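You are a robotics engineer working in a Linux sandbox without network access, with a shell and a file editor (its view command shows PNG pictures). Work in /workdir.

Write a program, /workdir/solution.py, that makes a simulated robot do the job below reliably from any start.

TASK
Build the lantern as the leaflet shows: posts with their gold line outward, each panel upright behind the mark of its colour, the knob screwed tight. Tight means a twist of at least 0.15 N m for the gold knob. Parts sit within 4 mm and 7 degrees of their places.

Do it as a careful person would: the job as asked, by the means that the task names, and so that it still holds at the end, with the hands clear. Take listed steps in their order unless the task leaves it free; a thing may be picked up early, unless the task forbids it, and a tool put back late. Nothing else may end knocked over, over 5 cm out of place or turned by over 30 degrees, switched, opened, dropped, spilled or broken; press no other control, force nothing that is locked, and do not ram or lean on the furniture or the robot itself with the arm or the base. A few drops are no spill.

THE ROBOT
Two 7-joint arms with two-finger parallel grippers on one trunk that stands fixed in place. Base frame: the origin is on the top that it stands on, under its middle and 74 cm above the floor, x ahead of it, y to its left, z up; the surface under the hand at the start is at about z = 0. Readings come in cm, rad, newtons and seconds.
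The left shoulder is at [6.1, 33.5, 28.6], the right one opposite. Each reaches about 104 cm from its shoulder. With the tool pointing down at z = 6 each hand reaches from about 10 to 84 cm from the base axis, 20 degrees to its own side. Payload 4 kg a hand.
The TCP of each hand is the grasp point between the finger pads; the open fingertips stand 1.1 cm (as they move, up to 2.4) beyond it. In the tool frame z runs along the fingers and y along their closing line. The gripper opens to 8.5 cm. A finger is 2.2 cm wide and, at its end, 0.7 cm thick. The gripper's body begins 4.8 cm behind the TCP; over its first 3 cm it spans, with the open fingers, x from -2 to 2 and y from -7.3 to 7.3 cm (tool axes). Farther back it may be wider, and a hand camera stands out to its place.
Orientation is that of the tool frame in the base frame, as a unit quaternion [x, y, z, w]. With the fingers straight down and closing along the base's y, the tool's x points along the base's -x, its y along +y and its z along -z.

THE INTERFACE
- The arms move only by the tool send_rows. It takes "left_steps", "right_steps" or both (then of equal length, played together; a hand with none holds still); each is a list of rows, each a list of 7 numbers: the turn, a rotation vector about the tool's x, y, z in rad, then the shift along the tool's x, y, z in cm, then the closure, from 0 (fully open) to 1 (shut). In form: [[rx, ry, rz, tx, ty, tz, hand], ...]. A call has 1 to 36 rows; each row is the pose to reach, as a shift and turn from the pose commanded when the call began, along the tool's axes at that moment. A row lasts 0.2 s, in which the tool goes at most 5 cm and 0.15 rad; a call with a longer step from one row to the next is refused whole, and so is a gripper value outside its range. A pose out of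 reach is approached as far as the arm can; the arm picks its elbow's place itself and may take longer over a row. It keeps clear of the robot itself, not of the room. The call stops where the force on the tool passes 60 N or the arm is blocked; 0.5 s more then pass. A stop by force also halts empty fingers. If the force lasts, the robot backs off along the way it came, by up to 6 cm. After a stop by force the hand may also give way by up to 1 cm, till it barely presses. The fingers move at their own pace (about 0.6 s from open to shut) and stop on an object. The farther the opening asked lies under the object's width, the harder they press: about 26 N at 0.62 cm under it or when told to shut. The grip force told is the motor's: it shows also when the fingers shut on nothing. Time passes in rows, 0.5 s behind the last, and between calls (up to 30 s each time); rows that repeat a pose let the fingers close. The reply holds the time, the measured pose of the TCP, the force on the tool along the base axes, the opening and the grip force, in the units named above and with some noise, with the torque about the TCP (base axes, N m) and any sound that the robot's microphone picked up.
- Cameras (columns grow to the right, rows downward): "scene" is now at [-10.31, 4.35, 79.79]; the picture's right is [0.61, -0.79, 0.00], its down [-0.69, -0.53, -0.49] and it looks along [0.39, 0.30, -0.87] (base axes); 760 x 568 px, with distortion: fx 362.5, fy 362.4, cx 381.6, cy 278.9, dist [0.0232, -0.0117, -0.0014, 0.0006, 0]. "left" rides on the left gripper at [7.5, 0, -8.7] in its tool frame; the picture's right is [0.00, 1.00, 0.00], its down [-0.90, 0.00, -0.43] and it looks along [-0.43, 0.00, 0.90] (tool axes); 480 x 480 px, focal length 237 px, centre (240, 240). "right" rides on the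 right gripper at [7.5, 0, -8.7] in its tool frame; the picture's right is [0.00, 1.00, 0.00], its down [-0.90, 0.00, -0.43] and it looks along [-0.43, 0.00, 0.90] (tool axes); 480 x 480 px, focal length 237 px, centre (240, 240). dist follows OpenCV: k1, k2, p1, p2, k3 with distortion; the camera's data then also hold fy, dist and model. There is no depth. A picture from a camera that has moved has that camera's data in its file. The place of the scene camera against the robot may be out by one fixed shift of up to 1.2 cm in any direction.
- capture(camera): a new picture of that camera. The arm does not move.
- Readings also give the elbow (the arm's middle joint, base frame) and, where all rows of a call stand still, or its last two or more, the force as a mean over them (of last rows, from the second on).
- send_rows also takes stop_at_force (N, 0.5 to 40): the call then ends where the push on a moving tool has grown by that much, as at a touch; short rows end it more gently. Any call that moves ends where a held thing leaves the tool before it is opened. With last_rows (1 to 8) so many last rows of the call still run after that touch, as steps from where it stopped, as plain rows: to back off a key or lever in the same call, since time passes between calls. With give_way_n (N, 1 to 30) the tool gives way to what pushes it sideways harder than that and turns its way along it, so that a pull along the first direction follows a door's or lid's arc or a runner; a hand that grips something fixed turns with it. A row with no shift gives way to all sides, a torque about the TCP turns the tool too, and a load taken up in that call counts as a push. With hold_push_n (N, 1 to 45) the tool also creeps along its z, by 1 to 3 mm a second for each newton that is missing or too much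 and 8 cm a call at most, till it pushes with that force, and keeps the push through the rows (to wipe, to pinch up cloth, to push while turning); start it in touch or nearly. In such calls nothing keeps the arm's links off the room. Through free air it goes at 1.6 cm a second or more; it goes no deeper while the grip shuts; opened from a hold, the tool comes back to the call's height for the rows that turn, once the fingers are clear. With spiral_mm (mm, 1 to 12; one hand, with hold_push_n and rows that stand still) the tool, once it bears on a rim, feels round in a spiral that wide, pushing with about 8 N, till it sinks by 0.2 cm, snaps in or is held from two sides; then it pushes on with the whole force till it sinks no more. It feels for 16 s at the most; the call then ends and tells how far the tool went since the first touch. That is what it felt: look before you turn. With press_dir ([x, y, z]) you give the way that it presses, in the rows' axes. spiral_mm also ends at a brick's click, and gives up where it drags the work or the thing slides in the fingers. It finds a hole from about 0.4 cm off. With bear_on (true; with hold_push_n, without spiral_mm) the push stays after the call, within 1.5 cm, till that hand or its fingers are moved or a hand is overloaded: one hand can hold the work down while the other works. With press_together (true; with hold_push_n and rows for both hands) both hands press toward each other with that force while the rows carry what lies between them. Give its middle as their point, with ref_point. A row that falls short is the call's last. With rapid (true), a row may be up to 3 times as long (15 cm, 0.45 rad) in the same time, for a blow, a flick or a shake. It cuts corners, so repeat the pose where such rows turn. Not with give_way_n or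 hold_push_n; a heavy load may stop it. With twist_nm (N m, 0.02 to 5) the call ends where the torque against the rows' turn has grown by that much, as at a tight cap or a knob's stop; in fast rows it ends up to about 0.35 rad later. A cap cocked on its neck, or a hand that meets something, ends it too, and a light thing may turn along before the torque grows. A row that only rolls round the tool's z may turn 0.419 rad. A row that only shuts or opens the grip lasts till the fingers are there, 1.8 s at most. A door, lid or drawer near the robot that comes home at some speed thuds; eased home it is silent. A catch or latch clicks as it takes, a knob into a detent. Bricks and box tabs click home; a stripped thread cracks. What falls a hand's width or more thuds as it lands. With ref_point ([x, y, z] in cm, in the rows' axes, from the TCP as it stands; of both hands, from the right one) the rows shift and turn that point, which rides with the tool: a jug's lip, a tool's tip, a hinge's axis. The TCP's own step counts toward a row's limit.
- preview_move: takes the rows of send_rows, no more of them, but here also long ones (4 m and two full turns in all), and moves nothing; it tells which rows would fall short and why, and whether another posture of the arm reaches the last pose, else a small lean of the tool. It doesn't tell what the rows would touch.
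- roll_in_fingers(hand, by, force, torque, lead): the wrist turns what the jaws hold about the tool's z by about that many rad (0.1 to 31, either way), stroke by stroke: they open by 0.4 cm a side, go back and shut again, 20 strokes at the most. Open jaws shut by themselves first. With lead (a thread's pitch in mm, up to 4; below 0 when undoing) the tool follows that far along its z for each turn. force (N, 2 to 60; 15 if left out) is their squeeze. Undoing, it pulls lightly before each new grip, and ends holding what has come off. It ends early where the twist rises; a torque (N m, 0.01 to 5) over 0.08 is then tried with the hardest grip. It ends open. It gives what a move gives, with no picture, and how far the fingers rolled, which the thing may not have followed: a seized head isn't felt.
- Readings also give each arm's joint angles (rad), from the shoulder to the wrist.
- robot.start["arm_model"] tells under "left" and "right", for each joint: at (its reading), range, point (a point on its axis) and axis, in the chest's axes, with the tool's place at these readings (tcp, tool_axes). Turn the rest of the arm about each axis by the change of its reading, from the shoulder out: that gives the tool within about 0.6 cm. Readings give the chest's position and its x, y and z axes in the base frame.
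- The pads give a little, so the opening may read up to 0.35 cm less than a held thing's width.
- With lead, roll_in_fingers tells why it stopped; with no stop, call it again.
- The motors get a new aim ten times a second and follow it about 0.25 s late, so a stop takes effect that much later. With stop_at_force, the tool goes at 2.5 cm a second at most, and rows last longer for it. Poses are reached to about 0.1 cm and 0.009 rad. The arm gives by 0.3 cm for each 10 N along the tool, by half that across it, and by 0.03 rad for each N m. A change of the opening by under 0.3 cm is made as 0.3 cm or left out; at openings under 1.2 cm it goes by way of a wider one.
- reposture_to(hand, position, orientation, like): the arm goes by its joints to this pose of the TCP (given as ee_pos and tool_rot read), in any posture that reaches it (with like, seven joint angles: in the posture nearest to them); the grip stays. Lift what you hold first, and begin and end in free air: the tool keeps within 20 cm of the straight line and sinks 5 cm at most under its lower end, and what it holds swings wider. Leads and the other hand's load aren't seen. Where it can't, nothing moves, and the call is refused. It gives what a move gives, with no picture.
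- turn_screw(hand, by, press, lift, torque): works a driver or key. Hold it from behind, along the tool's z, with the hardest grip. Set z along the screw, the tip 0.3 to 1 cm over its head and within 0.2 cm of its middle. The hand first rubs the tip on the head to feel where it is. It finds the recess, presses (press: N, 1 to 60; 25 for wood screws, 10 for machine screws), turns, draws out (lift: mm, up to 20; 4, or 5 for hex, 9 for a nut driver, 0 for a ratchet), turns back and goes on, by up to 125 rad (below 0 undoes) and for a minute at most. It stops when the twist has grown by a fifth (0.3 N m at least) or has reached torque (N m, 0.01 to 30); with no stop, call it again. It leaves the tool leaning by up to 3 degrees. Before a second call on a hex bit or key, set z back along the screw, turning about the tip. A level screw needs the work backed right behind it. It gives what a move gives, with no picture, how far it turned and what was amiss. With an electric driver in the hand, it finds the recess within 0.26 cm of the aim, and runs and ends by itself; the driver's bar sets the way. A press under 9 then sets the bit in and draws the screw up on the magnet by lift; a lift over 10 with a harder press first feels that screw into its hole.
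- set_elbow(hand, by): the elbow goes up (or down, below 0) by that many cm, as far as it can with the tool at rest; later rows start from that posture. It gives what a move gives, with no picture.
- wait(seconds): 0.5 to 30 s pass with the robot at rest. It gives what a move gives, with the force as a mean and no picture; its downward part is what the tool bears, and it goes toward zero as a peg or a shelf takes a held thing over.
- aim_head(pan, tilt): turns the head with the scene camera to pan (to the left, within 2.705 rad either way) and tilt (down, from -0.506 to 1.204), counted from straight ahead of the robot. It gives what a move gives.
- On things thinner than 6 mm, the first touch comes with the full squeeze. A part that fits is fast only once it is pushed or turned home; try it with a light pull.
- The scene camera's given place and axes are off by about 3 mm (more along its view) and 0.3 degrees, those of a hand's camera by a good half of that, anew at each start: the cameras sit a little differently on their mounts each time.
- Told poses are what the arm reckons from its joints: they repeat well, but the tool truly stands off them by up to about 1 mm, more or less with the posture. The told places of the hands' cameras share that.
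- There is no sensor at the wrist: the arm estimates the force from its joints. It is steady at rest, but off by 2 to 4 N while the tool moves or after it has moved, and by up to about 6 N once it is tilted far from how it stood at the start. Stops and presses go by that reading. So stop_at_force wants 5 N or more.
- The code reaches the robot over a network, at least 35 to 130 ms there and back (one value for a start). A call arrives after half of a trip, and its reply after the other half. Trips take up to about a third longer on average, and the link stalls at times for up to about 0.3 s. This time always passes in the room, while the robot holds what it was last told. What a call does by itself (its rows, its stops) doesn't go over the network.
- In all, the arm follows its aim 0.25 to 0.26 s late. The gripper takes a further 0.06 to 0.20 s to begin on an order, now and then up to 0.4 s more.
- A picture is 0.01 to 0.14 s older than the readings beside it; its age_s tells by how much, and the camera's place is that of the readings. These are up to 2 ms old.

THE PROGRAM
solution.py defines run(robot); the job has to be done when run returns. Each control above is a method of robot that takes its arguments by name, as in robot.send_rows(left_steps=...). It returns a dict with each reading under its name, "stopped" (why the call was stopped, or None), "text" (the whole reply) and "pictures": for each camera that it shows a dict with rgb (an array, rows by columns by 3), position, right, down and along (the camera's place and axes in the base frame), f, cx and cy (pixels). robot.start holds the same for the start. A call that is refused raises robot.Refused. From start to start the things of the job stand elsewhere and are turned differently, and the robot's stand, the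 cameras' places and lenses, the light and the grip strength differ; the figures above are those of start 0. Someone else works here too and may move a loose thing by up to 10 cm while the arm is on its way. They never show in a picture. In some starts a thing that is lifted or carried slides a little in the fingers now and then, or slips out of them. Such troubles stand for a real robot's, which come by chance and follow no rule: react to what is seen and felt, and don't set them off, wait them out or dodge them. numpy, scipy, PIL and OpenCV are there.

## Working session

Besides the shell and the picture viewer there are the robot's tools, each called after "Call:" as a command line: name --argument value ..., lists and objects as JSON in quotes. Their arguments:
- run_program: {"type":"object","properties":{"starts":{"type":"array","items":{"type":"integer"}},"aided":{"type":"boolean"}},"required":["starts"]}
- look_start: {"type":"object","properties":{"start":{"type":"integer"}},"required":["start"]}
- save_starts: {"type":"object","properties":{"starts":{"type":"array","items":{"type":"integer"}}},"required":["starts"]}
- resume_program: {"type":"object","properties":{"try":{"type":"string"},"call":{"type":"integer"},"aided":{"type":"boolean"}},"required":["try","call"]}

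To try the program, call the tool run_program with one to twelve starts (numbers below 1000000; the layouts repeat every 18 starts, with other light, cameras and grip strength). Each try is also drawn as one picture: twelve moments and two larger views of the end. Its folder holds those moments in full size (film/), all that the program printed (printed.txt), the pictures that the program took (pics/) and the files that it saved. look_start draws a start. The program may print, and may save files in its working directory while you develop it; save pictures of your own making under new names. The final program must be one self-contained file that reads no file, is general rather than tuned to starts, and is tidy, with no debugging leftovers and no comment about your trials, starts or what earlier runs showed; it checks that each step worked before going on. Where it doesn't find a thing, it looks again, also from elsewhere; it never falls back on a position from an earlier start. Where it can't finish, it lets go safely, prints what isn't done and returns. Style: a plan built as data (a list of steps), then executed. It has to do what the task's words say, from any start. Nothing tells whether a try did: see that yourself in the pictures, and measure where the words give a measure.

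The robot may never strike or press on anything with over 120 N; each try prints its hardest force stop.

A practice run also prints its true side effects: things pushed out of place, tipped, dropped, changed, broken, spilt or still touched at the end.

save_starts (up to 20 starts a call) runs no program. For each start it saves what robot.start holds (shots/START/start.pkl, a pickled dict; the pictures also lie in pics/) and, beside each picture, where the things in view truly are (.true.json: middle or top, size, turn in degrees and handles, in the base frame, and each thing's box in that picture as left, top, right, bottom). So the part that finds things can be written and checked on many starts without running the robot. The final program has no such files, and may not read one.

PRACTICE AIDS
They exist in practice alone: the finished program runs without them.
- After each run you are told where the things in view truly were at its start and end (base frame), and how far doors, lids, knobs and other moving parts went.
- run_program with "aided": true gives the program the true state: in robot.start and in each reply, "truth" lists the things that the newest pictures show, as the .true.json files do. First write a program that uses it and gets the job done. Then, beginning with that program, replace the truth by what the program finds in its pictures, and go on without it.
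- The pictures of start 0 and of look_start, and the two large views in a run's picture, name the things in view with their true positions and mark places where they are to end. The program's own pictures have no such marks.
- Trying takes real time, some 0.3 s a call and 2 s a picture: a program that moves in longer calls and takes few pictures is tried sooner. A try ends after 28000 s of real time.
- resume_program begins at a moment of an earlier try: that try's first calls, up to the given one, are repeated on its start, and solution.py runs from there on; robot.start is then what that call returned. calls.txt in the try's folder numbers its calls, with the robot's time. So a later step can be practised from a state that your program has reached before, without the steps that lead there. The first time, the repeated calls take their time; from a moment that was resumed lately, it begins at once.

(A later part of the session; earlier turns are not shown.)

```bash
cd /workdir; cat src/e_plan.py
```

```text
# ---------------------------------------------------------------- planning grips and paths

Handling = namedtuple("Handling", "width opening rise yaws leans spots rolls lying", defaults=[(0,), False])
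Grasp = namedtuple("Grasp", "pose cost")
Move = namedtuple("Move", "cost part goal handling grasp pick_angles place_angles")


def post_spots(*heights):
    return tuple((-0.1, height, depth) for depth in (0.65, 0.3, 0.05) for height in heights)


# Per kind: its width in the fingers, their opening beforehand, how high it is lifted straight up, the ways
# the fingers may close and lean in degrees, and spots (sideways, lowest finger corner, fingertip overhang).
LEANS = (0, 10, -10, 18, -18, 25, -25, 32, -32, 40, -40)
HANDLING = {
    "lamp": Handling(3.85, 5.8, 5.0, range(0, 360, 20), (0, 20, -20, 36, 40, -56, -62), ((0, 0.35, 1.0),)),
    "post": Handling(1.55, 3.0, 15.5, (90, 270), LEANS, ((-0.16, 9.7, 1.0), (-0.16, 10.4, 1.0))),
    "panel": Handling(6.2, 7.2, 12.5, (90, 270), LEANS, ((0, 8.5, 1.0),)),
    "crown": Handling(3.45, 5.5, 4.0, range(0, 360, 60), (0, 12, -12, 24, -24, -36, -46, -55, -62), ((0, 1.05, 0.8),)),
    "roof": Handling(2.9, 5.0, 4.0, range(0, 360, 30), (0, 12, -12, -24, -36), ((0, 3.42, 0.7),)),
    "knob": Handling(2.75, 4.6, 5.0, range(0, 360, 30), (0,), ((0, 0.4, 0.45),)),
}
# Grips that serve only to put a part somewhere else. For a lying part a spot is that of the pads'
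# deepest corner: sideways, along the part's axis, and beyond that axis.
SLANTS, SQUARE = (45, -45, 35, -35, 55, -55, 65, -65), (90, -90, 70, -70, 110, -110, 122, -122, 45, -45, 135, -135)
REGRIPS = {
    "foot": [Handling(0.6, 3.0, 1.5, range(0, 360, 30), (0, -15, 15, -30, 30), ((0, 15.5, 1.0),))],
    "lamp": [Handling(3.85, 5.2, 3.0, range(0, 360, 15), (*LEANS, -48, -56, -62), ((0, 1.3, 1.0),)),
             Handling(3.1, 4.1, 3.0, range(0, 360, 5), (0, *range(-16, -32, -2)), ((0, 3.1, 0.5),), (0, 8, -8, 16, -16))],
    "post": [Handling(2.05, 3.4, 6.0, range(0, 360, 10), SLANTS, post_spots(9.0, 7.0, 11.0, 5.0), lying=True)],
    "panel": [Handling(6.2, 7.2, 12.5, (90, 270), (*SLANTS, *LEANS), ((0, 8.5, 1.0),)),
              Handling(6.2, 7.2, 6.0, (90, 270), SLANTS, ((0, 8.5, 0.07), (0, 6.5, 0.07)), lying=True)],
    "crown": [HANDLING["crown"]],
    "roof": [HANDLING["roof"]],
    "knob": [Handling(2.75, 4.6, 4.0, range(0, 360, 18), (20, -20, 45, -45), ((0, 0.22, 0.45),))],
}
# Grips that serve only to lay a fallen part down in a better way.
FLAT_GRIPS = {
    "lamp": [Handling(3.85, 5.2, 4.0, range(0, 360, 15), SQUARE, ((0, 1.4, 1.0),), lying=True)],
    "post": [Handling(2.05, 3.4, 6.0, range(0, 360, 10), SQUARE, post_spots(6.8, 9.6, 4.0, 11.4, 2.3), lying=True)],
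    "panel": [Handling(6.2, 7.2, 6.0, (90, 270), SQUARE, tuple(product([0], (5.4, 7.5, 3.3, 9.3, 1.5), (0.07,))), lying=True)],
    "knob": [Handling(2.75, 4.2, 4.0, range(0, 360, 9), SQUARE, ((0, 0.8, 0.9), (0, 0.8, 0.5)), lying=True),
             Handling(3.3, 4.4, 4.0, range(0, 360, 9), (0,), ((0, 1.25, 0.4),), (90, -90))],
}
BACK_OFF = 7.0
NEEDED = np.array([0.12] * 2 + [0.3] * 6 + [0.4, 0.6, 0.6, 0.6, 0.8, 0.8])


@lru_cache(None)
def grasps(handling):
    """The tool's poses on a part, in the part's own frame."""
    found = []
    for yaw, lean, roll, spot in product(handling.yaws, handling.leans, handling.rolls, handling.spots):
        (side, along, depth), slant, tip = spot, lean * DEG, fingertip(handling.width)
        if handling.lying:
            pose = (shift(side, 0, along) @ spin(Z, yaw * DEG) @ shift(depth * np.sign(lean)) @ pointing_down(0, slant)
                    @ shift(1.1 * np.sign(lean * (90 - abs(lean))), 0, -tip))
        else:
            pose = (shift(side, 0, along + depth * np.cos(slant) + 1.1 * abs(np.sin(slant))) @ pointing_down(yaw * DEG, slant)
                    @ spin(X, roll * DEG) @ shift(z=depth - tip))
        found.append(Grasp(pose, ((abs(lean) - handling.leans[0]) / 25) ** 2 + abs(roll) / 5 + 0.4 * handling.spots.index(spot)))
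    return found


def tube(a, b, radius):
    """Points on an upright or slanting column from a to b."""
    ring = [radius * np.array([np.cos(angle), np.sin(angle), 0]) for angle in np.arange(12) * np.pi / 6]
    return (np.linspace(a, b, int(norm(np.subtract(b, a)) / 2) + 2)[:, None] + ring).reshape(-1, 3)


class Space:
    """The room that the things and the robot's own parts leave for the arm."""

    def __init__(self, chain, fixed, things):
        self.chain = chain
        self.points = np.concatenate([fixed] + [moved(thing.pose, thing.shape.skin) for thing in things])
        self.tall = self.points[self.points[:, 2] > 10][::3]

    def gaps(self, pose, solid, extra=np.zeros((0, 3))):
        """The room round each piece of a solid, up to 4 cm."""
        near = self.points[norm(self.points - moved(pose, solid.middle), axis=1) < solid.radius + 4]
        local = moved(inv(pose), np.r_[near, extra])
        local = local[((local > solid.low - 4) & (local < solid.high + 4)).all(1)]
        above_table = np.minimum.reduceat(moved(pose, solid.corners)[:, 2], solid.first_corners)
        return np.minimum(solid.distances(local).min(0, initial=4), above_table)

    def room(self, angles, width, load=None):
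        """The least room round the hand, and round the forearm and the load."""
        pose, joints, _ = self.chain.forward(angles)
        upper_arm = tube(joints[1], joints[3], 5.5)
        forearm = np.linspace(joints[3], joints[5], 7)[1:]
        tall = self.tall[norm(self.tall - forearm[3], axis=1) < 25]
        rest = min(norm(tall[:, None] - forearm, axis=2).min(initial=10), forearm[:, 2].min()) - 5
        if load:
            rest = min(rest, self.gaps(pose @ load.pose, load.part.shape.solid, upper_arm).min())
        return self.gaps(pose, hand(width), upper_arm).min(), rest

    def strain(self, angles):
        """How awkward a posture is: near the joints' ends, twisted, or with a straight wrist."""
        spare = np.minimum(angles - self.chain.low, self.chain.high - angles)
        return (3 * (ramp(spare, 0.45, 0.1) ** 2).sum() + 3 * ramp(abs(angles[5]), 0.45, 0.1)
                + abs(angles[2]) + ramp(abs(angles[4]), 1.2, 2.5))

    def follow(self, stops):
        """Cost and best posture at the first of some (pose, opening) stops, for going on to all the others."""
        options = []
        for swivel in (0, 0.4, -0.4, 0.8, -0.8, 1.2, -1.2):
            for first in self.chain.postures(stops[0][0], swivel):
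                postures = [self.chain.reach(pose, first) for pose, _ in stops]
                if all(angles is not None for angles in postures):
                    options.append((max(map(self.strain, postures)) + abs(np.array(postures) - first).max(), postures))
            if options and min(cost for cost, _ in options) < abs(swivel) + 0.6:
                break
        crowding = 0
        for pose, width in stops if options else ():
            ratio = self.gaps(pose, hand(width)) / NEEDED
            if ratio.min() < 1:
                return np.inf, None
            crowding = max(crowding, 2 * (ramp(ratio, 3, 1) ** 2).sum())
        for cost, postures in sorted(options, key=lambda option: option[0]):
            rooms = [self.room(self.chain.exact(stops[i][0], postures[i]), stops[i][1]) for i in (0, -1)]
            if (np.array(rooms) > (0.05, 1)).all():
                return cost + crowding, postures[0]
        return np.inf, None

    def access(self, pose, handling, rise):
        """Cost and posture for coming to a pose with open fingers and for lifting the part from there."""
        if pose[2, 2] > -0.3 or abs(pose[2, 1]) > 0.52:
            return np.inf, None
        return self.follow([(pose @ shift(z=-back), handling.opening) for back in (0, 2.5, BACK_OFF)]
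                           + [(shift(z=up) @ pose, handling.width) for up in (0, rise / 3, rise)])

    def route(self, start, goal, width, load):
        """Postures that lead clear of everything from one posture to another, by a short and low way."""
        def room(angles):
            return min(self.room(angles, width, load))

        def exits(angles, swings):
            pose = self.chain.forward(angles)[0]
            out = pose[:2, 3] - self.chain.base
            ways = [shift(*(out * (radius / norm(out) - 1)), up)
                    for up, radius in product((0, 4, 10, 18, 28), (norm(out), norm(out) / 2 + 22, 40, 29))]
            found = [q for q in (self.chain.reach(way @ pose, angles) for way in ways[1:]) if q is not None]
            return [q for q in (q + np.eye(7)[0] * swing for q, swing in product(found, swings)) if room(q) > 1.5]

        ends = [(self.chain.forward(angles)[0][:3, 3], room(angles)) for angles in (start, goal)]

        @lru_cache(None)
        def clear(a, b, margin):
            count = int(abs(np.subtract(a, b)) @ (60, 60, 30, 45, 25, 30, 10) / 2.5) + 2
            for angles in np.random.default_rng(0).permutation(np.linspace(a, b, count)):
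                place = self.chain.forward(angles)[0][:3, 3]
                if room(angles) < min(margin, *(min(0.7 * gap, gap - 0.1) + 0.1 * norm(place - end) for end, gap in ends)):
                    return False
            return True

        def wander(margin):
            """A winding way, from two trees of postures that grow at random till they meet."""
            rng, trees = np.random.default_rng(0), ([[tuple(start)]], [[tuple(goal)]])
            for k in range(1500):
                aim = np.clip(start + (goal - start) * rng.random() + rng.normal(size=7) * 0.6, self.chain.low + 0.1, self.chain.high - 0.1)
                paths = []
                for tree, reach in ((trees[k % 2], 0.4), (trees[1 - k % 2], 1.5)):
                    path = tree[norm([path[-1] for path in tree] - aim, axis=1).argmin()]
                    aim = path[-1] + (aim - path[-1]) * min(1, reach / norm(aim - path[-1]))
                    if not clear(path[-1], tuple(aim), margin):
                        break
                    paths.append(path + [tuple(aim)])
                    tree.append(paths[-1])
                if len(paths) == 2 and np.allclose(paths[0][-1], aim):
                    return paths[0][1:] + paths[1][1:-1]
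            return []

        for swings, margin in (((), 3), ((0,), 3), ((0, 0.25, -0.25), 1.8), (None, 1.8)):
            nodes = np.array([start, goal, *(wander(margin) if swings is None else exits(start, swings) + exits(goal, swings))])
            lengths = norm(nodes[:, None, :4] - nodes[:, :4], axis=2) + 0.15
            while (before := dijkstra(lengths, indices=0, return_predecessors=True)[1])[1] >= 0:
                path = [1]
                while path[0]:
                    path.insert(0, before[path[0]])
                blocked = next(((i, j) for i, j in zip(path, path[1:]) if not clear(tuple(nodes[i]), tuple(nodes[j]), margin)), None)
                if not blocked:
                    return list(nodes[path[1:]])
                lengths[blocked] = 0
        raise NoWay("there is no clear way for the arm")


def choose_moves(parts, places, handling, drop, space_without, variety):
    """A move for each part such that all get one of the places, the easiest first.

    Each place is a list of equally good poses; the part comes down to it from drop above.
    A variety above 0 shuffles the liking for the grips, so that a new try differs from the last.
    """
    spaces, goals, known = [space_without(part) for part in parts], np.array(places), {}

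    def access(index, pose, rise):
        key = index, rise, (pose.round(2) + 0.0).tobytes()
        if key not in known:
            known[key] = spaces[index].access(pose, handling, rise)
        return known[key]

    options = [grasp for grasp in grasps(handling)
               if len(parts) > 1 or access(0, parts[0].pose @ grasp.pose, handling.rise)[1] is not None]
    likings = np.array([grasp.cost for grasp in options]) + variety * np.random.default_rng(variety).random(len(options))
    base = likings + np.array([norm(goals[..., :2, 3] - part.place[:2], axis=-1) / 15 for part in parts])[..., None]
    picks, puts = np.zeros((len(parts), len(options))), np.zeros((*goals.shape[:2], len(options)))
    moves, settled = [], not options
    while not settled:
        total = (picks[:, None, None] + puts + base).reshape(len(parts), len(places), -1)
        moves, settled = [], True
        for i, j in zip(*linear_sum_assignment(np.minimum(total.min(2), 1e3))):
            if np.isinf(total[i, j].min()):
                continue
            variant, k = divmod(total[i, j].argmin(), len(options))
            picks[i, k], pick = access(i, parts[i].pose @ options[k].pose, handling.rise)
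            if pick is not None:
                puts[j, variant, k], place = access(0, goals[j, variant] @ options[k].pose, drop)
            cost = picks[i, k] + puts[j, variant, k] + base[i, j, variant, k]
            if cost < total[i, j].min() + 0.5:
                moves.append(Move(cost, parts[i], goals[j, variant], handling, options[k].pose, pick, place))
            else:
                settled = False
    return sorted(moves, key=lambda move: move.cost)
```

```bash
cd /workdir; cat src/f_room.py
```

```text
# ---------------------------------------------------------------- moving about and looking

KINDS = ["leaflet", "roof", "foot", "crown", "post rack", "carton", "panel rack", "lamp", "knob"]
BYSTANDERS, SMALL = ["column", "leaflet", "carton"], ["lamp", "knob"]
CONTENTS = {"post rack": ("post", POST_SLOTS), "panel rack": ("panel", PANEL_SLOTS)}

# Views from high up: bearing from the arm's base in degrees, distance, lean in degrees.
FIRST_VIEWS = [(100, 30, 0), (65, 30, 0), (55, 36, 30), (25, 36, 30), (20, 30, 0), (-25, 30, 0), (-70, 24, 0)]
FURTHER_VIEWS = [(bearing, distance, 20) for distance in (66, 50) for bearing in (55, 40, 25, 70, 10, 90, -15)]
GLANCES = np.array(list(product((0, 6, -6, 15, -15), (0, 6, -6, 15, -15), (0, 5))))
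# How far a pose may be off along and about its axes.
ON_TABLE, NEARLY, ANYHOW = (0.5, 0.5, 0, 0, 0, 0.05), (0.12, 0.12, 0.3, 0.02, 0.02, 0.03), (0.5, 0.5, 0.5, 0.06, 0.06, 0.06)
MOUNT_PLAY = (0.2, 0.2, 0.2, 0.004, 0.004, 0.004)


class Observer:
    """Knows where the things are, and takes the hand and its camera round among them."""

    def __init__(self, robot):
        self.robot = robot
        self.arm, self.idle = Arm(robot, "left"), Arm(robot, "right")
        self.chain = self.arm.chain
        self.mount = np.zeros(6)
        self.things, self.lost, self.overview, self.marks = [], [], [], []
        self.load = self.foot_pose = None

    def all(self, kind):
        return [thing for thing in self.things if thing.kind == kind]

    def the(self, kind):
        return self.all(kind)[0]

    def standing(self, but=()):
        """The things that are not in the hand."""
        return [thing for thing in self.things if thing not in but and not (self.load and thing in self.load.part.group)]

    def space(self, without=None):
        """The room left by the things, the wall behind the leaflet, the camera mast and the other arm."""
        pose, joints, _ = self.idle.chain.forward(self.idle.angles)
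        fixed = [tube((0, 0, 13), (-16, 0, 75), 4.5), box((-11, 9), 8, (0, 15)).skin(2), tube(pose[:3, 3], joints[5], 10)]
        for leaflet in self.all("leaflet"):
            fixed.append(moved(leaflet.pose, np.array(list(product([-12], range(-60, 61, 3), range(0, 70, 3))))))
        return Space(self.chain, np.concatenate(fixed), self.standing(without.group if without else ()))

    def travel(self, pose, angles=None):
        """Takes the hand to a pose in free air, round everything known."""
        space = self.space()
        angles = space.follow([(pose, self.arm.opening)])[1] if angles is None else angles
        if angles is None:
            raise NoWay("a place is out of the arm's reach")
        at = self.arm.angles
        route = space.route(at, self.chain.exact(pose, angles), self.arm.opening, self.load)
        for stop in route:
            for between in np.linspace(at, stop, int(abs(stop - at)[:6].max()) + 2)[1:-1]:
                self.arm.swing(between)
            self.arm.swing(stop, pose if stop is route[-1] else None)
            at = stop

    def picture(self, of_load=False):
        """A picture from here; a held part is masked out unless it is what is looked at."""
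        picture = Picture(self.robot.capture(camera="left")["pictures"]["left"], self.arm.pose, self.arm.opening, self.mount)
        if self.load and not of_load:
            self.load.part.move_to(self.arm.pose @ self.load.pose)
            picture.free = picture.without([self.load.part], margin=4)
        return picture

    def view(self, poses):
        """A picture from the first of some poses that the arm can get to, as a list of one or none."""
        for pose in poses:
            with suppress(NoWay):
                self.travel(pose)
                return [self.picture()]
        return []

    def high_view(self, bearing, distance, lean):
        place = shift(*self.chain.base, 42 if distance < 45 else 34) @ spin(Z, bearing * DEG) @ shift(distance)
        return self.view([place @ pointing_down(0, lean * DEG) @ spin(Z, 0.5)])

    def side_view(self, place, side, height, offset=0):
        """A picture of a place from above, with the camera toward one side of it."""
        out = place[:2] - self.chain.base
        ahead = np.r_[out / norm(out), 0]
        return self.view(shift(*(place[:2] + out * (np.clip(norm(out), *span) / norm(out) - 1)), height + up)
                         @ spin(np.cross(ahead, Z), lean * DEG) @ spin(Z, side + turn) @ shift(offset) @ pointing_down(np.pi, 0)
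                         for span, lean in (((24, 64), 0), ((32, 72), 20), ((40, 55), 0))
                         for up in (0, 6) for turn in (0, 0.45, -0.45))

    def glances(self, worth, count, of_load=False):
        """A picture from here, and from those free places near by where an imagined picture is worth the most."""
        space, start, near, here = self.space(), self.arm.aim, self.arm.angles, self.picture(of_load)
        least = min(1.5, 0.8 * min(space.room(near, self.arm.opening, self.load)))

        def free(way):
            for step in np.linspace(way, 0, int(norm(way)), endpoint=False):
                pose = shift(*step) @ start
                angles = self.chain.reach(pose, near)
                if angles is None or min(space.room(self.chain.exact(pose, angles), self.arm.opening, self.load)) < least:
                    return False
            return True

        ways = []
        for way in sorted(GLANCES, key=lambda way: -worth(here.imagined(shift(*way) @ start)) * np.exp(-norm(way) / 15)):
            if len(ways) < count and all(norm(way - other) > 5.5 for other in ways) and free(way):
                ways.append(way)
        pictures = [here]
        for way in filter(np.any, ways):
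            self.arm.go(shift(*way) @ start)
            pictures.append(self.picture(of_load))
            self.arm.go(start)
        return pictures

    def close_views(self, things):
        return self.glances(lambda picture: len(visible_edges(picture, things, self.standing())[0]), 2)

    def load_view(self):
        """A picture of the held part with the bare table behind it, as if taken from here."""
        points = np.concatenate([moved(self.load.pose, self.load.part.shape.skin[::3]) + way for way in (X, -X, Y, -Y)])

        def bare(picture):
            eye = picture.pose[:3, 3]
            rays = moved(inv(picture.eye), points) @ picture.pose[:3, :3].T
            behind = eye + rays * eye[2] / np.maximum(-rays[:, 2:], 1)
            return picture.shows(behind, self.standing()).mean() ** 3

        return self.glances(bare, 1, of_load=True)[-1].imagined(self.arm.pose)

    def views_round(self, place, height, offset):
        return [picture for side in (0.4, 2.0, 3.5, 5.1) for picture in self.side_view(place, side, height, offset)]

    def find(self, thing, pictures, middle, radius, fallen=False):
        """Searches for a thing round a place, by its colours and then its edges; tells whether it was found."""
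        others, tried = self.standing(thing.group), []

        def edges():
            return fit(thing, pictures, others + thing.group, 2 * np.array(ANYHOW if fallen else ON_TABLE), shift(*thing.middle),
                       reaches=(10, 8, 6, 4, 2) if thing.kind in (*BYSTANDERS, "panel") else (6, 4, 3, 2, 1.5), members=[thing])

        for score, pose in (search_fallen if fallen else search)(thing, pictures, others, middle, radius):
            if score > (0.04 if fallen else 0.35) and len(tried) < 6 and all(norm((pose - other)[:3]) > 1.5 for *_, other in tried):
                thing.move_to(pose)
                tried.append((score, edges(), thing.pose))
        score, share, pose = max(tried, key=lambda one: one[0] + one[1], default=(0, 0, thing.pose))
        thing.move_to(pose)
        if tried and len(thing.shape.rests) > 1 and not fallen:
            sides = turns(shift(*moved(pose, thing.shape.bulk)[:2]), 12)
            share = best_fit(thing, [pose] + [side @ rest for side in sides for rest in thing.shape.rests], edges)
        return score + share > (0.5 if fallen else 0.7 if thing.kind in BYSTANDERS else 1.1)

    def locate(self, thing, pictures):
        """Fits a thing that rests somewhere to pictures; unless it fits very well, searches round about as well."""
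        firm = [member for member in thing.group if member is thing or member.kind != "panel"]

        def merit():
            share = fit(thing, pictures, self.standing(), ON_TABLE, shift(*thing.middle), members=firm)
            return share * (agreement(firm, pictures, self.standing()) > 0)

        before = thing.pose
        if merit() < 0.8:
            best_fit(thing, [thing.pose] + ([thing.pose] if self.find(thing, pictures, thing.place, 13) else []), merit)
            nudges = [shift(*way[:3, 0]) for way in turns(spin(Z, heading(thing.pose)), 4)]
            if best_fit(thing, [thing.pose] + [nudge @ thing.pose for nudge in nudges], merit) < 0.4:
                thing.move_to(before)
                raise Trouble(f"the {thing.kind} is not where it was")

    def evidence(self, part, pictures):
        """Fits a part that is nearly where it is believed to be; tells how well its edges and colours bear that out."""
        around = self.standing(part.group) + part.group
        share = fit(part, pictures, around, NEARLY, shift(*part.middle), reaches=(4, 3, 2, 1.5), members=[part])
        return share + agreement([part], pictures, around) / 2

    def fit_in_rack(self, part, pictures):
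        """Measures how a part stands or leans in its slot; gives the share of its edges seen."""
        leans, play = ((0, 0.05, -0.05), (0.2, 0.05, 0, 0.03, 0, 0.005)) if part.kind == "panel" else ((0,), (0.2, 0.2, 0, 0, 0, 0.02))
        return best_fit(part, [part.pose @ spin(X, lean) for lean in leans],
                        lambda: fit(part, pictures, self.things, play, reaches=(4, 3, 2, 1.5)))

    def print_match(self, part, pictures):
        """How well a post's gold line or a panel's picture is seen where the part's pose has it."""
        others, found = self.standing([part]), []
        for picture in pictures:
            eye = moved(inv(part.pose), picture.pose[:3, 3])
            if part.kind == "post" and eye[0] > 0.15 * norm(eye):
                strips = moved(part.pose, np.array([[(0.6, y, z) for y in np.linspace(-0.3, 0.3, 9)] for z in np.arange(4, 11, 0.5)]))
                strips = strips[picture.shows(strips[:, 4], others)]
                found += list((picture.sample(picture.pixels(strips)) @ (0, 1, -1)).max(1) / 100) if len(strips) else []
            if part.kind == "panel":
                sign, spots = PANEL_PRINTS[part.colour]
                spots = moved(part.pose, np.array([(x * np.sign(eye[1]), 0.2 * np.sign(eye[1]), z) for x, z in spots]))
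                spots = spots[picture.shows(spots, others)]
                found += list(sign * self.colour_at(spots, [picture], []) @ (1, -1, 0) + (sign < 0)) if len(spots) else []
        return np.median(found or [0.25])

    def tell_apart(self, part, poses, pictures, play):
        """Finds which of some poses of a part agrees best with its edges and its print; gives the share of edges seen."""
        def edges():
            return fit(part, pictures, self.standing([part]) + [part], play, part.pose @ shift(*part.shape.solid.middle), reaches=(3, 2, 1.5))

        best_fit(part, poses, lambda: edges() + self.print_match(part, pictures))
        return edges()

    def examine(self, part):
        """Measures a part that may lie any way from close by; tells whether it is there."""
        pictures = self.views_round(part.middle, part.middle[2] + 17, 4)
        fit(part, pictures, self.standing([part]) + [part], ANYHOW, shift(*part.middle), reaches=(8, 5, 3, 2))
        poses = [part.pose @ change for change in part.shape.likenesses]
        share = self.tell_apart(part, poses + [part.shape.laid_flat(pose) for pose in poses], pictures, ANYHOW)
        part.settle()
        return share > (0.55 if part.kind == "panel" else 0.4) and agreement([part], pictures, self.standing([part]) + [part]) > 0

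    def colour_at(self, points, pictures, around):
        """The logarithms of red, green and blue at those points that the pictures show."""
        shown = [(picture, points[picture.shows(points, around)]) for picture in pictures]
        colours = [picture.sample(picture.pixels(some[:, None]))[:, 0] for picture, some in shown if len(some)]
        if not colours:
            raise Trouble("a colour can't be seen")
        return np.log(np.concatenate(colours) + 4)

    def red_or_cream(self, patches, pictures):
        """Sorts six patches of points into three red and three cream ones."""
        reds = np.array([np.median(self.colour_at(patch, pictures, self.standing()) @ (1, -1, 0)) for patch in patches])
        if np.diff(np.sort(reds)).argmax() != 2:
            raise Trouble("red and cream can't be told apart")
        return ["red" if red > np.median(reds) else "cream" for red in reds]

    def look_again(self):
        """Checks from high up that each thing is still where it was, and looks for the lost parts."""
        self.arm.grip(OPEN)
        self.overview = [picture for view in FIRST_VIEWS for picture in self.high_view(*view)]
        for thing in self.standing():
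            if not thing.holder and thing.kind not in BYSTANDERS:
                with suppress(Trouble):
                    self.locate(thing, self.overview)
        while self.lost:
            self.find_lost(self.lost[-1])
            self.things += self.lost.pop().group

    def lose(self, part, likely):
        """Notes that a part is no longer known to be anywhere, with the (pose, holder) pairs where it may be."""
        part.put_on(None)
        for thing in part.group:
            self.things.remove(thing)
        part.haunts += [(holder, inv(holder.pose) @ pose if holder else pose) for pose, holder in likely]
        self.lost.append(part)

    def find_lost(self, part):
        """Looks for a part in its haunts, then round where it was last seen, then everywhere."""
        last, pictures = part.pose, self.views_round(part.middle, 30, 7)
        likely = [(holder.pose @ pose if holder else pose, holder) for holder, pose in part.haunts]
        leans = [np.eye(4)] + [spin(axis, lean) for axis in (X, Y) for lean in (0.1, -0.1, 0.2, -0.2) if part.kind in ("post", "panel")]

        def sightings():
            yield pictures, 22
            yield pictures + self.overview, 60
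            yield pictures + [picture for view in FURTHER_VIEWS for picture in self.high_view(*view)], 60

        if not (best_fit(part, [pose @ lean for lean in leans for pose, _ in likely], lambda: self.evidence(part, pictures)) > 0.75
                or any(self.find(part, some, last[:3, 3], radius, fallen) and (not fallen or self.examine(part))
                       for some, radius in sightings() for fallen in (False, True))):
            part.move_to(last)
            raise Trouble(f"the {part.kind} is lost")
        part.settle()
        for pose, holder in likely:
            if part.is_near(pose):
                part.move_to(pose)
                part.put_on(holder)

    # ---- steps

    def park_idle_arm(self):
        """Draws the right hand up and back, out of the left arm's way."""
        pose = shift(z=36 - self.idle.aim[2, 3]) @ self.idle.aim
        self.idle.go(pose)
        out = pose[:2, 3] - self.idle.chain.base
        self.idle.go(shift(*(out * (20 / norm(out) - 1))) @ pose)

    def survey(self):
        """Finds every thing, going to further views while one is missing."""
        self.arm.go(shift(z=max(0, 38 - self.arm.aim[2, 3])) @ self.arm.aim)
        self.arm.grip(OPEN)
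        self.things = [Thing("column", shift(*self.chain.base))]
        self.overview = [picture for view in FIRST_VIEWS for picture in self.high_view(*view)]
        for view in [*FURTHER_VIEWS, None]:
            for kind in KINDS:
                if not self.all(kind):
                    thing = Thing(kind, np.eye(4))
                    content, slots = CONTENTS.get(kind, (None, []))
                    for slot in slots:
                        Thing(content, slot, thing)
                    areas = [(foot.place, 35) for foot in self.all("foot") if kind in SMALL] + [(self.chain.base + (35, 10), 68)]
                    if any(self.find(thing, self.overview, *area) for area in areas):
                        self.things += thing.group
            missing = [kind for kind in KINDS if kind not in BYSTANDERS and not self.all(kind)]
            if not missing:
                return
            self.overview += self.high_view(*view) if view else []
        raise Trouble("not found: " + ", ".join(missing))

    def read_foot(self):
        """Corrects the camera's mount from views all round the foot, and reads the marks' colours."""
        foot = self.the("foot")
        out = foot.place[:2] - self.chain.base
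        pictures = [picture for side, height in ((2.4, 27), (0.8, 27), (-0.8, 27), (-2.4, 27), (-2.4, 36), (0.8, 36))
                    for picture in self.side_view(foot.place, np.arctan2(out[1], out[0]) + side, height)]
        if len(pictures) < 3:
            raise Trouble("the foot can't be seen from enough sides")
        self.locate(foot, pictures)
        fit(foot, pictures, self.things, ON_TABLE, mount_play=MOUNT_PLAY)
        self.foot_pose = foot.pose
        mark = np.array([(7.24, y, FOOT_TOP) for y in (-1, 0, 1)])
        self.marks = self.red_or_cream([moved(foot.pose @ side, mark) for side in SIDES], pictures)

    def both_sides(self, rack, across):
        """Measures a rack in pictures from two opposite sides."""
        pictures = [picture for side in (across, across + np.pi)
                    for picture in self.side_view(rack.place, heading(rack.pose) + side, 24, offset=4)]
        self.locate(rack, pictures)
        return pictures

    def read_posts(self):
        """Finds the side of each post that bears the gold line."""
        rack = self.the("post rack")
        pictures = self.both_sides(rack, 0)
        for post in rack.load:
            self.tell_apart(post, turns(post.pose, 2), pictures, (0.1, 0.1, 0, 0, 0, 0.02))

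    def read_panels(self):
        """Tells the red panels from the cream ones."""
        rack = self.the("panel rack")
        pictures = self.both_sides(rack, np.pi / 2)
        for panel in rack.load:
            self.fit_in_rack(panel, pictures)
        faces = np.array(list(product((-2.2, -1.8, 1.8, 2.2), (-0.3, 0.3), range(3, 10))))
        colours = self.red_or_cream([moved(panel.pose, faces) for panel in rack.load], pictures + self.overview)
        for panel, colour in zip(rack.load, colours):
            panel.colour = colour
```

```bash
cd /workdir; cat src/g_build.py
```

```text
# ---------------------------------------------------------------- handling the parts

Load = namedtuple("Load", "part pose move home holder")
Fitting = namedtuple("Fitting", "kind colour seats descent")
# Heights above the place where a part is let go: from where it comes down, where it meets the rim if it
# misses, and below which it finds the rest of its way alone; fall is how far it then still has to slide.
Descent = namedtuple("Descent", "drop entry free fall", defaults=[0])

ON_TO_TOP, INTO_RACK = Descent(3, 0, 0.7), Descent(12.5, 1.6, 0.8)
POKES = [(0, 0)] + [(r * np.cos(a), r * np.sin(a)) for r, n in ((0.1, 4), (0.2, 8), (0.33, 10), (0.48, 12))
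                    for a in np.arange(n) * 2 * np.pi / n]
LEANING = 0.3
IN_HAND = (0.3, 0.05, 0.5, 0.005, 0.04, 0.02)
THREAD_PITCH_MM, SNUG_NM, TIGHT_NM, LAST_TURN = 1.0, 0.12, 0.2, 0.7


class Builder(Observer):
    """Takes the parts to their places."""

    def __init__(self, robot):
        super().__init__(robot)
        self.way_out = None
        self.variety = 0

    def moves(self, parts, places, handling, drop):
        return choose_moves(parts, places, handling, drop, self.space, self.variety) if parts and all(places) else []

    # ---- taking up

    def look_at(self, part):
        """Measures a part that is about to be gripped."""
        pictures, bearer = self.close_views([part]), part.holder or part
        try:
            self.locate(bearer, pictures)
        except Trouble:
            self.lose(bearer, [(bearer.pose, None)])
            raise
        slot = part.pose
        if part.holder and part.holder.kind in CONTENTS and self.fit_in_rack(part, pictures) < 0.4:
            self.lose(part, [(slot, part.holder)])
            raise Trouble(f"the {part.kind} is not in its slot")

    def approach(self, move):
        """Brings the open fingers round a part; gives up if it is no longer where the grip was planned for."""
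        part, planned = move.part, move.part.pose
        ready = planned @ move.grasp @ shift(z=-BACK_OFF)
        self.travel(ready, self.chain.reach(ready, move.pick_angles))
        self.arm.grip(move.handling.opening)
        self.look_at(part)
        if part.shape.repeat == 0 and tilt(part.pose) < 0.1:
            part.move_to(shift(*part.place) @ spin(Z, heading(planned)))
        change = unscrew(inv(planned) @ part.pose)
        if norm(change[:3]) > 0.8 or norm(change[3:]) > 0.1:
            return False
        self.way_out = ready[:3, 3]
        self.arm.go(part.pose @ move.grasp, step=1.0, stop_at_force=15)
        return True

    def pinch(self, move):
        self.arm.grip(0)
        width = move.handling.width
        if not max(width - 0.65, width / 2) < self.arm.width < width + 0.3:
            self.arm.grip(move.handling.opening)
            raise Trouble(f"the fingers did not close on the {move.part.kind} as expected")

    def take(self, move, drop):
        """Grips a part, lifts it and brings it over its goal."""
        part = move.part
        self.pinch(move)
        along_pads = unscrew(inv(self.arm.pose) @ part.pose @ move.grasp) * (1, 0, 1, 0, 1, 0)
        held = screw(along_pads) @ inv(move.grasp)
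        if move.handling.lying:
            across = moved(held, part.shape.solid.corners)[:, 1]
            held = shift(y=-(across.min() + across.max()) / 2) @ held
        self.load = Load(part, held, move, part.pose, part.holder)
        self.arm.held = self.arm.width
        part.put_on(None)
        part.haunts.clear()
        self.way_out = self.arm.aim[:3, 3] + move.handling.rise * Z
        up = part.pose[:3, 2] if tilt(part.pose) < LEANING else Z
        self.arm.go(shift(*up * min(2.5, move.handling.rise / 2)) @ self.arm.aim, step=0.7)
        self.back_out()
        above = shift(z=drop) @ move.goal @ move.grasp
        self.travel(above, self.chain.reach(above, move.place_angles))

    def back_out(self):
        """Leaves a tight place by the way that the hand came."""
        place, self.way_out = self.way_out, None
        if place is not None:
            self.arm.go_to(place)

    # ---- setting down

    def measure_load(self):
        """Corrects where the held part sits in the fingers; a change as small as the picture's blur is half believed."""
        part, picture, tool = self.load.part, self.load_view(), self.arm.pose
        before = tool @ self.load.pose

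        def merit():
            return fit(part, [picture], [part], IN_HAND, tool, reaches=(5, 3, 2, 1.5))

        if best_fit(part, [shift(z=-slide) @ before for slide in (0, 0.4, 0.8)], merit, favour=0.1) < 0.42:
            swings = [tool @ spin(Y, swing * DEG) @ self.load.pose for swing in range(-40, 41, 3)]
            best_fit(part, [part.pose] + swings, merit, favour=0.2)
        change = unscrew(inv(before) @ part.pose)
        part.move_to(before @ screw(change * (0.5 + 0.5 * ramp(norm(change[:3]), 0.15, 0.4))))
        self.load = self.load._replace(pose=inv(tool) @ part.pose)

    def lower(self, goal, descent):
        """Brings the held part straight down to its place, feeling for the way in where it catches."""
        self.way_out = self.arm.aim[:3, 3]
        reached = deepest = descent.entry + 0.2
        middle, poke = np.zeros(2), 0
        while poke < len(POKES):
            if reached > descent.entry - 1.5:
                self.arm.go_to(self.way_out)
                self.measure_load()
                reached = max(reached, descent.entry + 0.2)
            line = shift(*(middle + POKES[poke])) @ goal @ inv(self.load.pose)
            if (norm(unscrew(inv(line) @ self.arm.aim)[3:]) > 0.12
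                    and self.space().access(line, self.load.move.handling, descent.drop)[1] is None):
                raise Trouble(f"the {self.load.part.kind} has turned in the fingers")
            self.arm.go(shift(z=reached + 0.6) @ line)
            self.arm.line(shift(z=0 if descent.fall else -0.8) @ line, step=0.1, stop_at_force=7)
            reached = (self.arm.pose @ self.load.pose)[2, 3] - goal[2, 3]
            if reached < descent.free:
                return
            self.arm.go(shift(z=reached + 0.6) @ line)
            if -0.45 < reached - descent.entry < 1:
                self.load = self.load._replace(pose=inv(line) @ shift(z=descent.entry - reached) @ line @ self.load.pose)
                reached = descent.entry
            if reached < deepest - 0.5:
                middle, poke, deepest = middle + POKES[poke], 0, reached
            poke += 1
        raise Trouble(f"the {self.load.part.kind} does not go into its place")

    def hand_over(self, goal, holder):
        """Notes that the held part now stands at its goal."""
        load, self.load, self.arm.held = self.load, None, 0
        load.part.move_to(goal)
        load.part.put_on(holder)
        self.way_out = (self.arm.aim @ shift(z=-BACK_OFF))[:3, 3]

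    def let_go(self, goal, holder=None):
        """Opens the fingers, at first so little that a tall part can come to rest between them."""
        openings = self.arm.width + 0.5, self.load.move.handling.opening
        self.hand_over(goal, holder)
        for opening in openings:
            self.arm.grip(opening)
        self.back_out()

    def check_seated(self, part):
        """Measures a part that has been let go against its seat."""
        pictures = self.close_views([part])
        self.locate(part.holder, pictures)
        seat = part.pose
        evidence = self.evidence(part, pictures)
        miss = unscrew(inv(seat) @ part.pose)
        part.move_to(seat)
        if evidence < 0.45 or norm(miss[:3]) > 0.4 or norm(miss[3:]) > 7 * DEG:
            self.lose(part, [(seat, part.holder)])
            raise Trouble(f"the {part.kind} does not sit in its place")

    # ---- moving a part to where it can be gripped well

    def bare_spots(self, part, rest, span, count):
        """A resting pose of a part shifted to places on the bare table, the roomiest and nearest first."""
        grid = np.array(list(product(range(-80, 81, 2), range(-80, 81, 2), [0])))
        distances, grid = norm(grid, axis=1), grid + np.r_[self.chain.base, 0]
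        bare = cKDTree(moved(part.pose, part.shape.skin) * (1, 1, 0)).query(grid)[0] < 3
        for picture in self.overview:
            v, u, seen = picture.cells(grid, picture.free)
            bare |= seen & (picture.maps[v, u, 0] > 0.5)
        taken = cKDTree(np.r_[grid[~bare], self.space(part).points * (1, 1, 0)])
        grid = grid[bare & (distances >= span[0]) & (distances <= span[1])]
        rooms = taken.query(thinned(moved(rest, part.shape.skin) * (1, 1, 0), 1) + grid[:, None])[0].min(1)
        costs = np.where(rooms > 1.5, norm(grid - part.middle, axis=1) / 5 - np.minimum(rooms, 12), np.inf)
        spots = []
        for i in np.argsort(costs):
            if len(spots) < count and costs[i] < costs.min() + 1 + self.variety and all(norm(grid[i] - spot) > 5 for spot in spots):
                spots.append(grid[i])
        return [shift(*spot) @ rest for spot in spots]

    def stands(self, part, span):
        """Where a part may be stood for a new grip, as (places, holder, descent); each try starts with another."""
        stands = []
        if part.kind != "panel":
            spots = self.bare_spots(part, spin(Z, heading(part.pose)), span, 4)
            stands.append(([turns(spot, 1 if part.kind == "foot" else 12) for spot in spots], None, ON_TO_TOP))
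        for rack in self.all(part.kind + " rack"):
            slots = [rack.pose @ slot for slot in CONTENTS[rack.kind][1]]
            free = [slot for slot in slots if all(norm(slot[:3, 3] - other.place) > 2 for other in self.all(part.kind))]
            stands.append(([[pose] for slot in free for pose in turns(slot, 4 if part.kind == "post" else 2)], rack, INTO_RACK))
        return stands[::-1] if self.variety % 2 else stands

    def beds(self, part):
        """Poses in which a part may be laid for a new grip; a panel goes on the post rack, its top jutting out."""
        if part.kind == "panel":
            flat = shift(-PANEL_HEIGHT / 2 - 1.8, 0, POST_RACK[2] + 0.2) @ spin(Y, np.pi / 2) @ spin(Z, np.pi / 2)
            return [bed for k, side in enumerate(turns(self.the("post rack").pose, 4))
                    for bed in turns(side @ shift(POST_RACK[k % 2] / 2) @ flat, 2)]
        if part.kind not in FLAT_GRIPS or tilt(part.pose) < LEANING:
            return []
        flat = shift(*-part.middle[:2]) @ part.shape.laid_flat(part.pose, on_side=True)
        return [bed for side in turns(np.eye(4), 8) for bed in self.bare_spots(part, side @ flat, (34, 62), 2)]

    def regrip(self, part, onward, span):
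        """The first of one or two moves after which onward finds a move for the part; with holder and descent."""
        def first(goals, handlings, holder, descent):
            found = (self.moves([part], [goals], handling, descent.drop) for handling in handlings)
            return next(((moves[0], holder, descent) for moves in found if moves), None)

        def leads_on(pose, test):
            before, part.pose = part.pose, pose
            found, part.pose = test(), before
            return found

        def stand_up():
            return next(filter(None, (first(goals, REGRIPS[part.kind], *rest) for goals, *rest in stands)), None)

        stands = [([pose for place in places if leads_on(place[0], onward) for pose in place], *rest)
                  for places, *rest in self.stands(part, span)]
        if plan := stand_up():
            return plan
        for test in (onward, stand_up):
            if beds := [bed for bed in self.beds(part) if leads_on(bed, test)]:
                if plan := first(beds, REGRIPS[part.kind] + FLAT_GRIPS[part.kind], None, ON_TO_TOP):
                    return plan
        return None

    def set_aside(self, part, onward, span=(32, 55)):
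        """Brings a part one move nearer to where it can be gripped well; tells whether there is such a move."""
        for _ in range(3):
            if not (plan := self.regrip(part, onward, span)):
                return False
            move, holder, descent = plan
            if self.approach(move):
                self.take(move, descent.drop)
                self.lower(move.goal, descent)
                self.let_go(move.goal, holder)
                if part.kind != "post" and (holder or part.kind != "panel"):
                    self.look_at(part)
                elif not self.examine(part):
                    self.lose(part, [(move.goal, holder)])
                    raise Trouble(f"the {part.kind} did not stay where it was put")
                return True
        raise Trouble(f"the {part.kind} keeps moving")

    def bring(self, fitting):
        """Takes the next loose part of a kind, a fallen one first, down into a free seat; gives the seat's pose."""
        foot, descent = self.the("foot"), fitting.descent
        parts = [part for part in self.all(fitting.kind) if part.holder is not foot and part.colour == fitting.colour]
        taken = [inv(foot.pose) @ part.pose for part in foot.load if part.kind == fitting.kind]
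        seats = [poses for poses, mark in zip(fitting.seats, self.marks)
                 if fitting.colour in (None, mark) and all(norm((poses[0] - pose)[:3, 3]) > 2 for pose in taken)]

        def moves_for(*some):
            places = [[shift(z=descent.fall) @ foot.pose @ pose for pose in poses] for poses in seats]
            return self.moves(some, places, HANDLING[fitting.kind], descent.drop)

        for _ in range(7):
            fallen = [part for part in parts if tilt(part.pose) > LEANING]
            for some in (fallen, [part for part in parts if part not in fallen]):
                if (moves := moves_for(*some)) or any(self.set_aside(part, partial(moves_for, part)) for part in some):
                    break
            else:
                self.lose(parts[0], [(parts[0].pose, parts[0].holder)])
                raise Trouble(f"no grip takes the {fitting.kind} off its place")
            if moves and self.approach(moves[0]):
                goal = inv(foot.pose) @ moves[0].goal
                self.take(moves[0], descent.drop)
                if self.foot_has_moved():
                    self.travel(shift(z=descent.drop) @ foot.pose @ goal @ moves[0].grasp)
                    self.foot_has_moved()
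                self.lower(foot.pose @ goal, descent)
                return shift(z=-descent.fall) @ foot.pose @ goal
        raise Trouble(f"the {fitting.kind} can't be taken up")

    def foot_has_moved(self):
        """Looks past the held part at the foot; as that hides much, a small change is only partly believed."""
        foot = self.the("foot")
        self.locate(foot, self.close_views([foot]))
        change = unscrew(inv(self.foot_pose) @ foot.pose)
        clear = norm(change[:3]) > 0.35 or norm(change[3:]) > 0.05
        self.foot_pose = self.foot_pose @ screw(change * (1 if clear else 0.2))
        foot.move_to(self.foot_pose)
        return clear

    # ---- the knob

    def roll(self, knob, by, torque):
        """Rolls the knob down its thread; tells whether it has met that torque."""
        met = self.arm.call("roll_in_fingers", None, hand=self.arm.side, by=by, force=15, lead=THREAD_PITCH_MM, torque=torque)
        self.arm.closure = 1 - self.arm.opening / OPEN
        sunk = self.arm.reply["fingers rolled"] / (2 * np.pi) * THREAD_PITCH_MM / 10
        knob.move_to(shift(z=max(KNOB_SEAT - knob.place[2], -sunk)) @ knob.pose)
        return met

    def turn_home(self, move):
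        """Gives the knob its last turn, bearing down on it so that the lantern stays put."""
        self.arm.grip(move.handling.opening)
        if self.arm.angles[6] > 0:
            self.arm.go(self.arm.aim @ spin(Z, -1.5))
        self.pinch(move)
        self.arm.rows([self.arm.aim @ spin(Z, LAST_TURN * part) for part in ramp(np.arange(24), 5, 20)], hold_push_n=9)
        self.arm.grip(move.handling.opening)

    # ---- getting over troubles

    def put_back(self):
        load = self.load
        above = shift(z=load.move.handling.rise) @ load.home @ load.move.grasp
        self.travel(above, self.chain.reach(above, load.move.pick_angles))
        self.lower(load.home, INTO_RACK if load.holder else ON_TO_TOP)
        self.let_go(load.home, load.holder)

    def free_hand(self):
        """Gets the hand high up with nothing in it."""
        if self.arm.held:
            with suppress(Slipped):
                self.back_out()
                self.put_back()
        if self.load:
            load, self.load = self.load, None
            load.part.move_to(self.arm.pose @ load.pose)
            foot = self.the("foot")
            seats = [foot.pose @ poses[0] for fitting in FITTINGS if fitting.kind == load.part.kind for poses in fitting.seats]
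            under = [shift(z=seat[2, 3] - load.move.goal[2, 3]) @ load.move.goal for seat in seats
                     if norm((seat - load.move.goal)[:2, 3]) < 0.5]
            self.lose(load.part, [(load.home, load.holder)] + [(seat, foot) for seat in under])
        self.back_out()
        with suppress(Trouble):
            self.withdraw()

    def recover(self):
        self.variety += 1
        self.free_hand()
        if self.things:
            self.look_again()

    def give_up(self):
        """Sets down whatever is still held, gently, and draws the hand back."""
        with suppress(Trouble):
            self.free_hand()
        with suppress(Trouble):
            if self.arm.held:
                self.arm.line(shift(z=-(self.arm.aim @ self.load.pose)[2, 3]) @ self.arm.aim, step=0.3, stop_at_force=7)
                self.let_go(self.arm.pose @ self.load.pose)
            self.withdraw()

    # ---- steps

    def position_foot(self):
        """Moves the foot by its rod if it stands too near the arm or too far from it to build on."""
        foot = self.the("foot")
        if not 25 < norm(foot.place[:2] - self.chain.base) < 62:
            self.look_again()
            if not self.set_aside(foot, lambda: True, (27, 60)):
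                raise NoWay("there is no room for the foot")
            self.read_foot()

    def assemble(self, fitting, number=1):
        """Sees to it that so many parts of a kind sit in their seats."""
        foot = self.the("foot")
        while sum(part.kind == fitting.kind and part.colour == fitting.colour for part in foot.load) < number:
            seat = self.bring(fitting)
            part = self.load.part
            self.let_go(seat, foot)
            self.check_seated(part)

    def screw_knob(self, fitting):
        """Starts the knob on the rod's thread, runs it down, turns it tight and tries that it holds."""
        foot, knob = self.the("foot"), self.the("knob")
        if knob.holder is foot:
            moves = self.moves([knob], [[knob.pose]], HANDLING["knob"], 1)
            if not (moves and self.approach(moves[0])):
                raise Trouble("the knob can't be reached")
            move = moves[0]
        else:
            seat = self.bring(fitting)
            move = self.load.move
            self.hand_over(seat, foot)
        if not any(self.roll(knob, 4 * np.pi, SNUG_NM) for _ in range(6)):
            self.back_out()
            self.check_seated(knob)
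            raise Trouble("the knob turns without getting tight")
        for _ in range(3):
            self.turn_home(move)
            if tight := self.roll(knob, 0.3, TIGHT_NM):
                break
        self.back_out()
        knob.move_to(foot.pose @ shift(z=KNOB_SEAT))
        self.check_seated(knob)
        if not tight:
            raise Trouble("the knob is not tight yet")

    def withdraw(self):
        self.arm.go(shift(z=max(0, 34 - self.arm.aim[2, 3])) @ self.arm.aim)


# ---------------------------------------------------------------- the plan

# Seats are in the foot's frame. A panel is let go while the fingers at its edges are still above the posts.
LAMP = Fitting("lamp", None, [turns(shift(z=FOOT_TOP), 18)], Descent(20, ROD_TOP - FOOT_TOP, 1.5))
POST = Fitting("post", None, [[corner @ shift(z=FOOT_TOP - TENON)] for corner in CORNERS], Descent(5, TENON, 0.7))
RED_PANEL = Fitting("panel", "red", [turns(side @ shift(6.235, 0, FOOT_TOP) @ spin(Z, np.pi / 2), 2) for side in SIDES],
                    Descent(10, 8.2, 3.0, 4.0))
CREAM_PANEL = RED_PANEL._replace(colour="cream")
CROWN = Fitting("crown", None, [turns(shift(z=CROWN_SEAT), 6)], Descent(9.5, ROD_TOP - CROWN_SEAT, 0.4))
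ROOF = Fitting("roof", None, [turns(shift(z=ROOF_SEAT), 6)], Descent(7.5, ROD_TOP - ROOF_SEAT, 0.6))
KNOB = Fitting("knob", None, [turns(shift(z=ROD_TOP), 12)], ON_TO_TOP)
FITTINGS = [LAMP, POST, RED_PANEL, CROWN, ROOF, KNOB]

Step = namedtuple("Step", "name action arguments", defaults=[()])
PLAN = [
    Step("park the right arm", Builder.park_idle_arm),
    Step("find the parts", Builder.survey),
    Step("read the foot's marks", Builder.read_foot),
    Step("read the posts' gold lines", Builder.read_posts),
    Step("read the panels' colours", Builder.read_panels),
    Step("put the lamp over the rod", Builder.assemble, [LAMP]),
    Step("have the foot within easy reach", Builder.position_foot),
    *(Step(f"set post {n}", Builder.assemble, [POST, n]) for n in range(1, 7)),
    *(Step(f"slide in red panel {n}", Builder.assemble, [RED_PANEL, n]) for n in range(1, 4)),
    *(Step(f"slide in cream panel {n}", Builder.assemble, [CREAM_PANEL, n]) for n in range(1, 4)),
    Step("put on the crown", Builder.assemble, [CROWN]),
    Step("put on the roof", Builder.assemble, [ROOF]),
    Step("screw the knob tight", Builder.screw_knob, [KNOB]),
    Step("take the hand clear", Builder.withdraw),
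]
TRIES = 9


def carry_out(builder, step):
    """Does one step, getting over its troubles; tells whether it worked."""
    for attempt in range(TRIES):
        try:
            if attempt:
                builder.recover()
            step.action(builder, *step.arguments)
            builder.variety = 0
            return True
        except Trouble as trouble:
            print(f"{step.name}: {trouble}")
    return False


def run(robot):
    builder = Builder(robot)
    for index, step in enumerate(PLAN):
        if not carry_out(builder, step):
            builder.give_up()
            print("Not done:", "; ".join(rest.name for rest in PLAN[index:]))
            return
    print("The lantern is built.")
```

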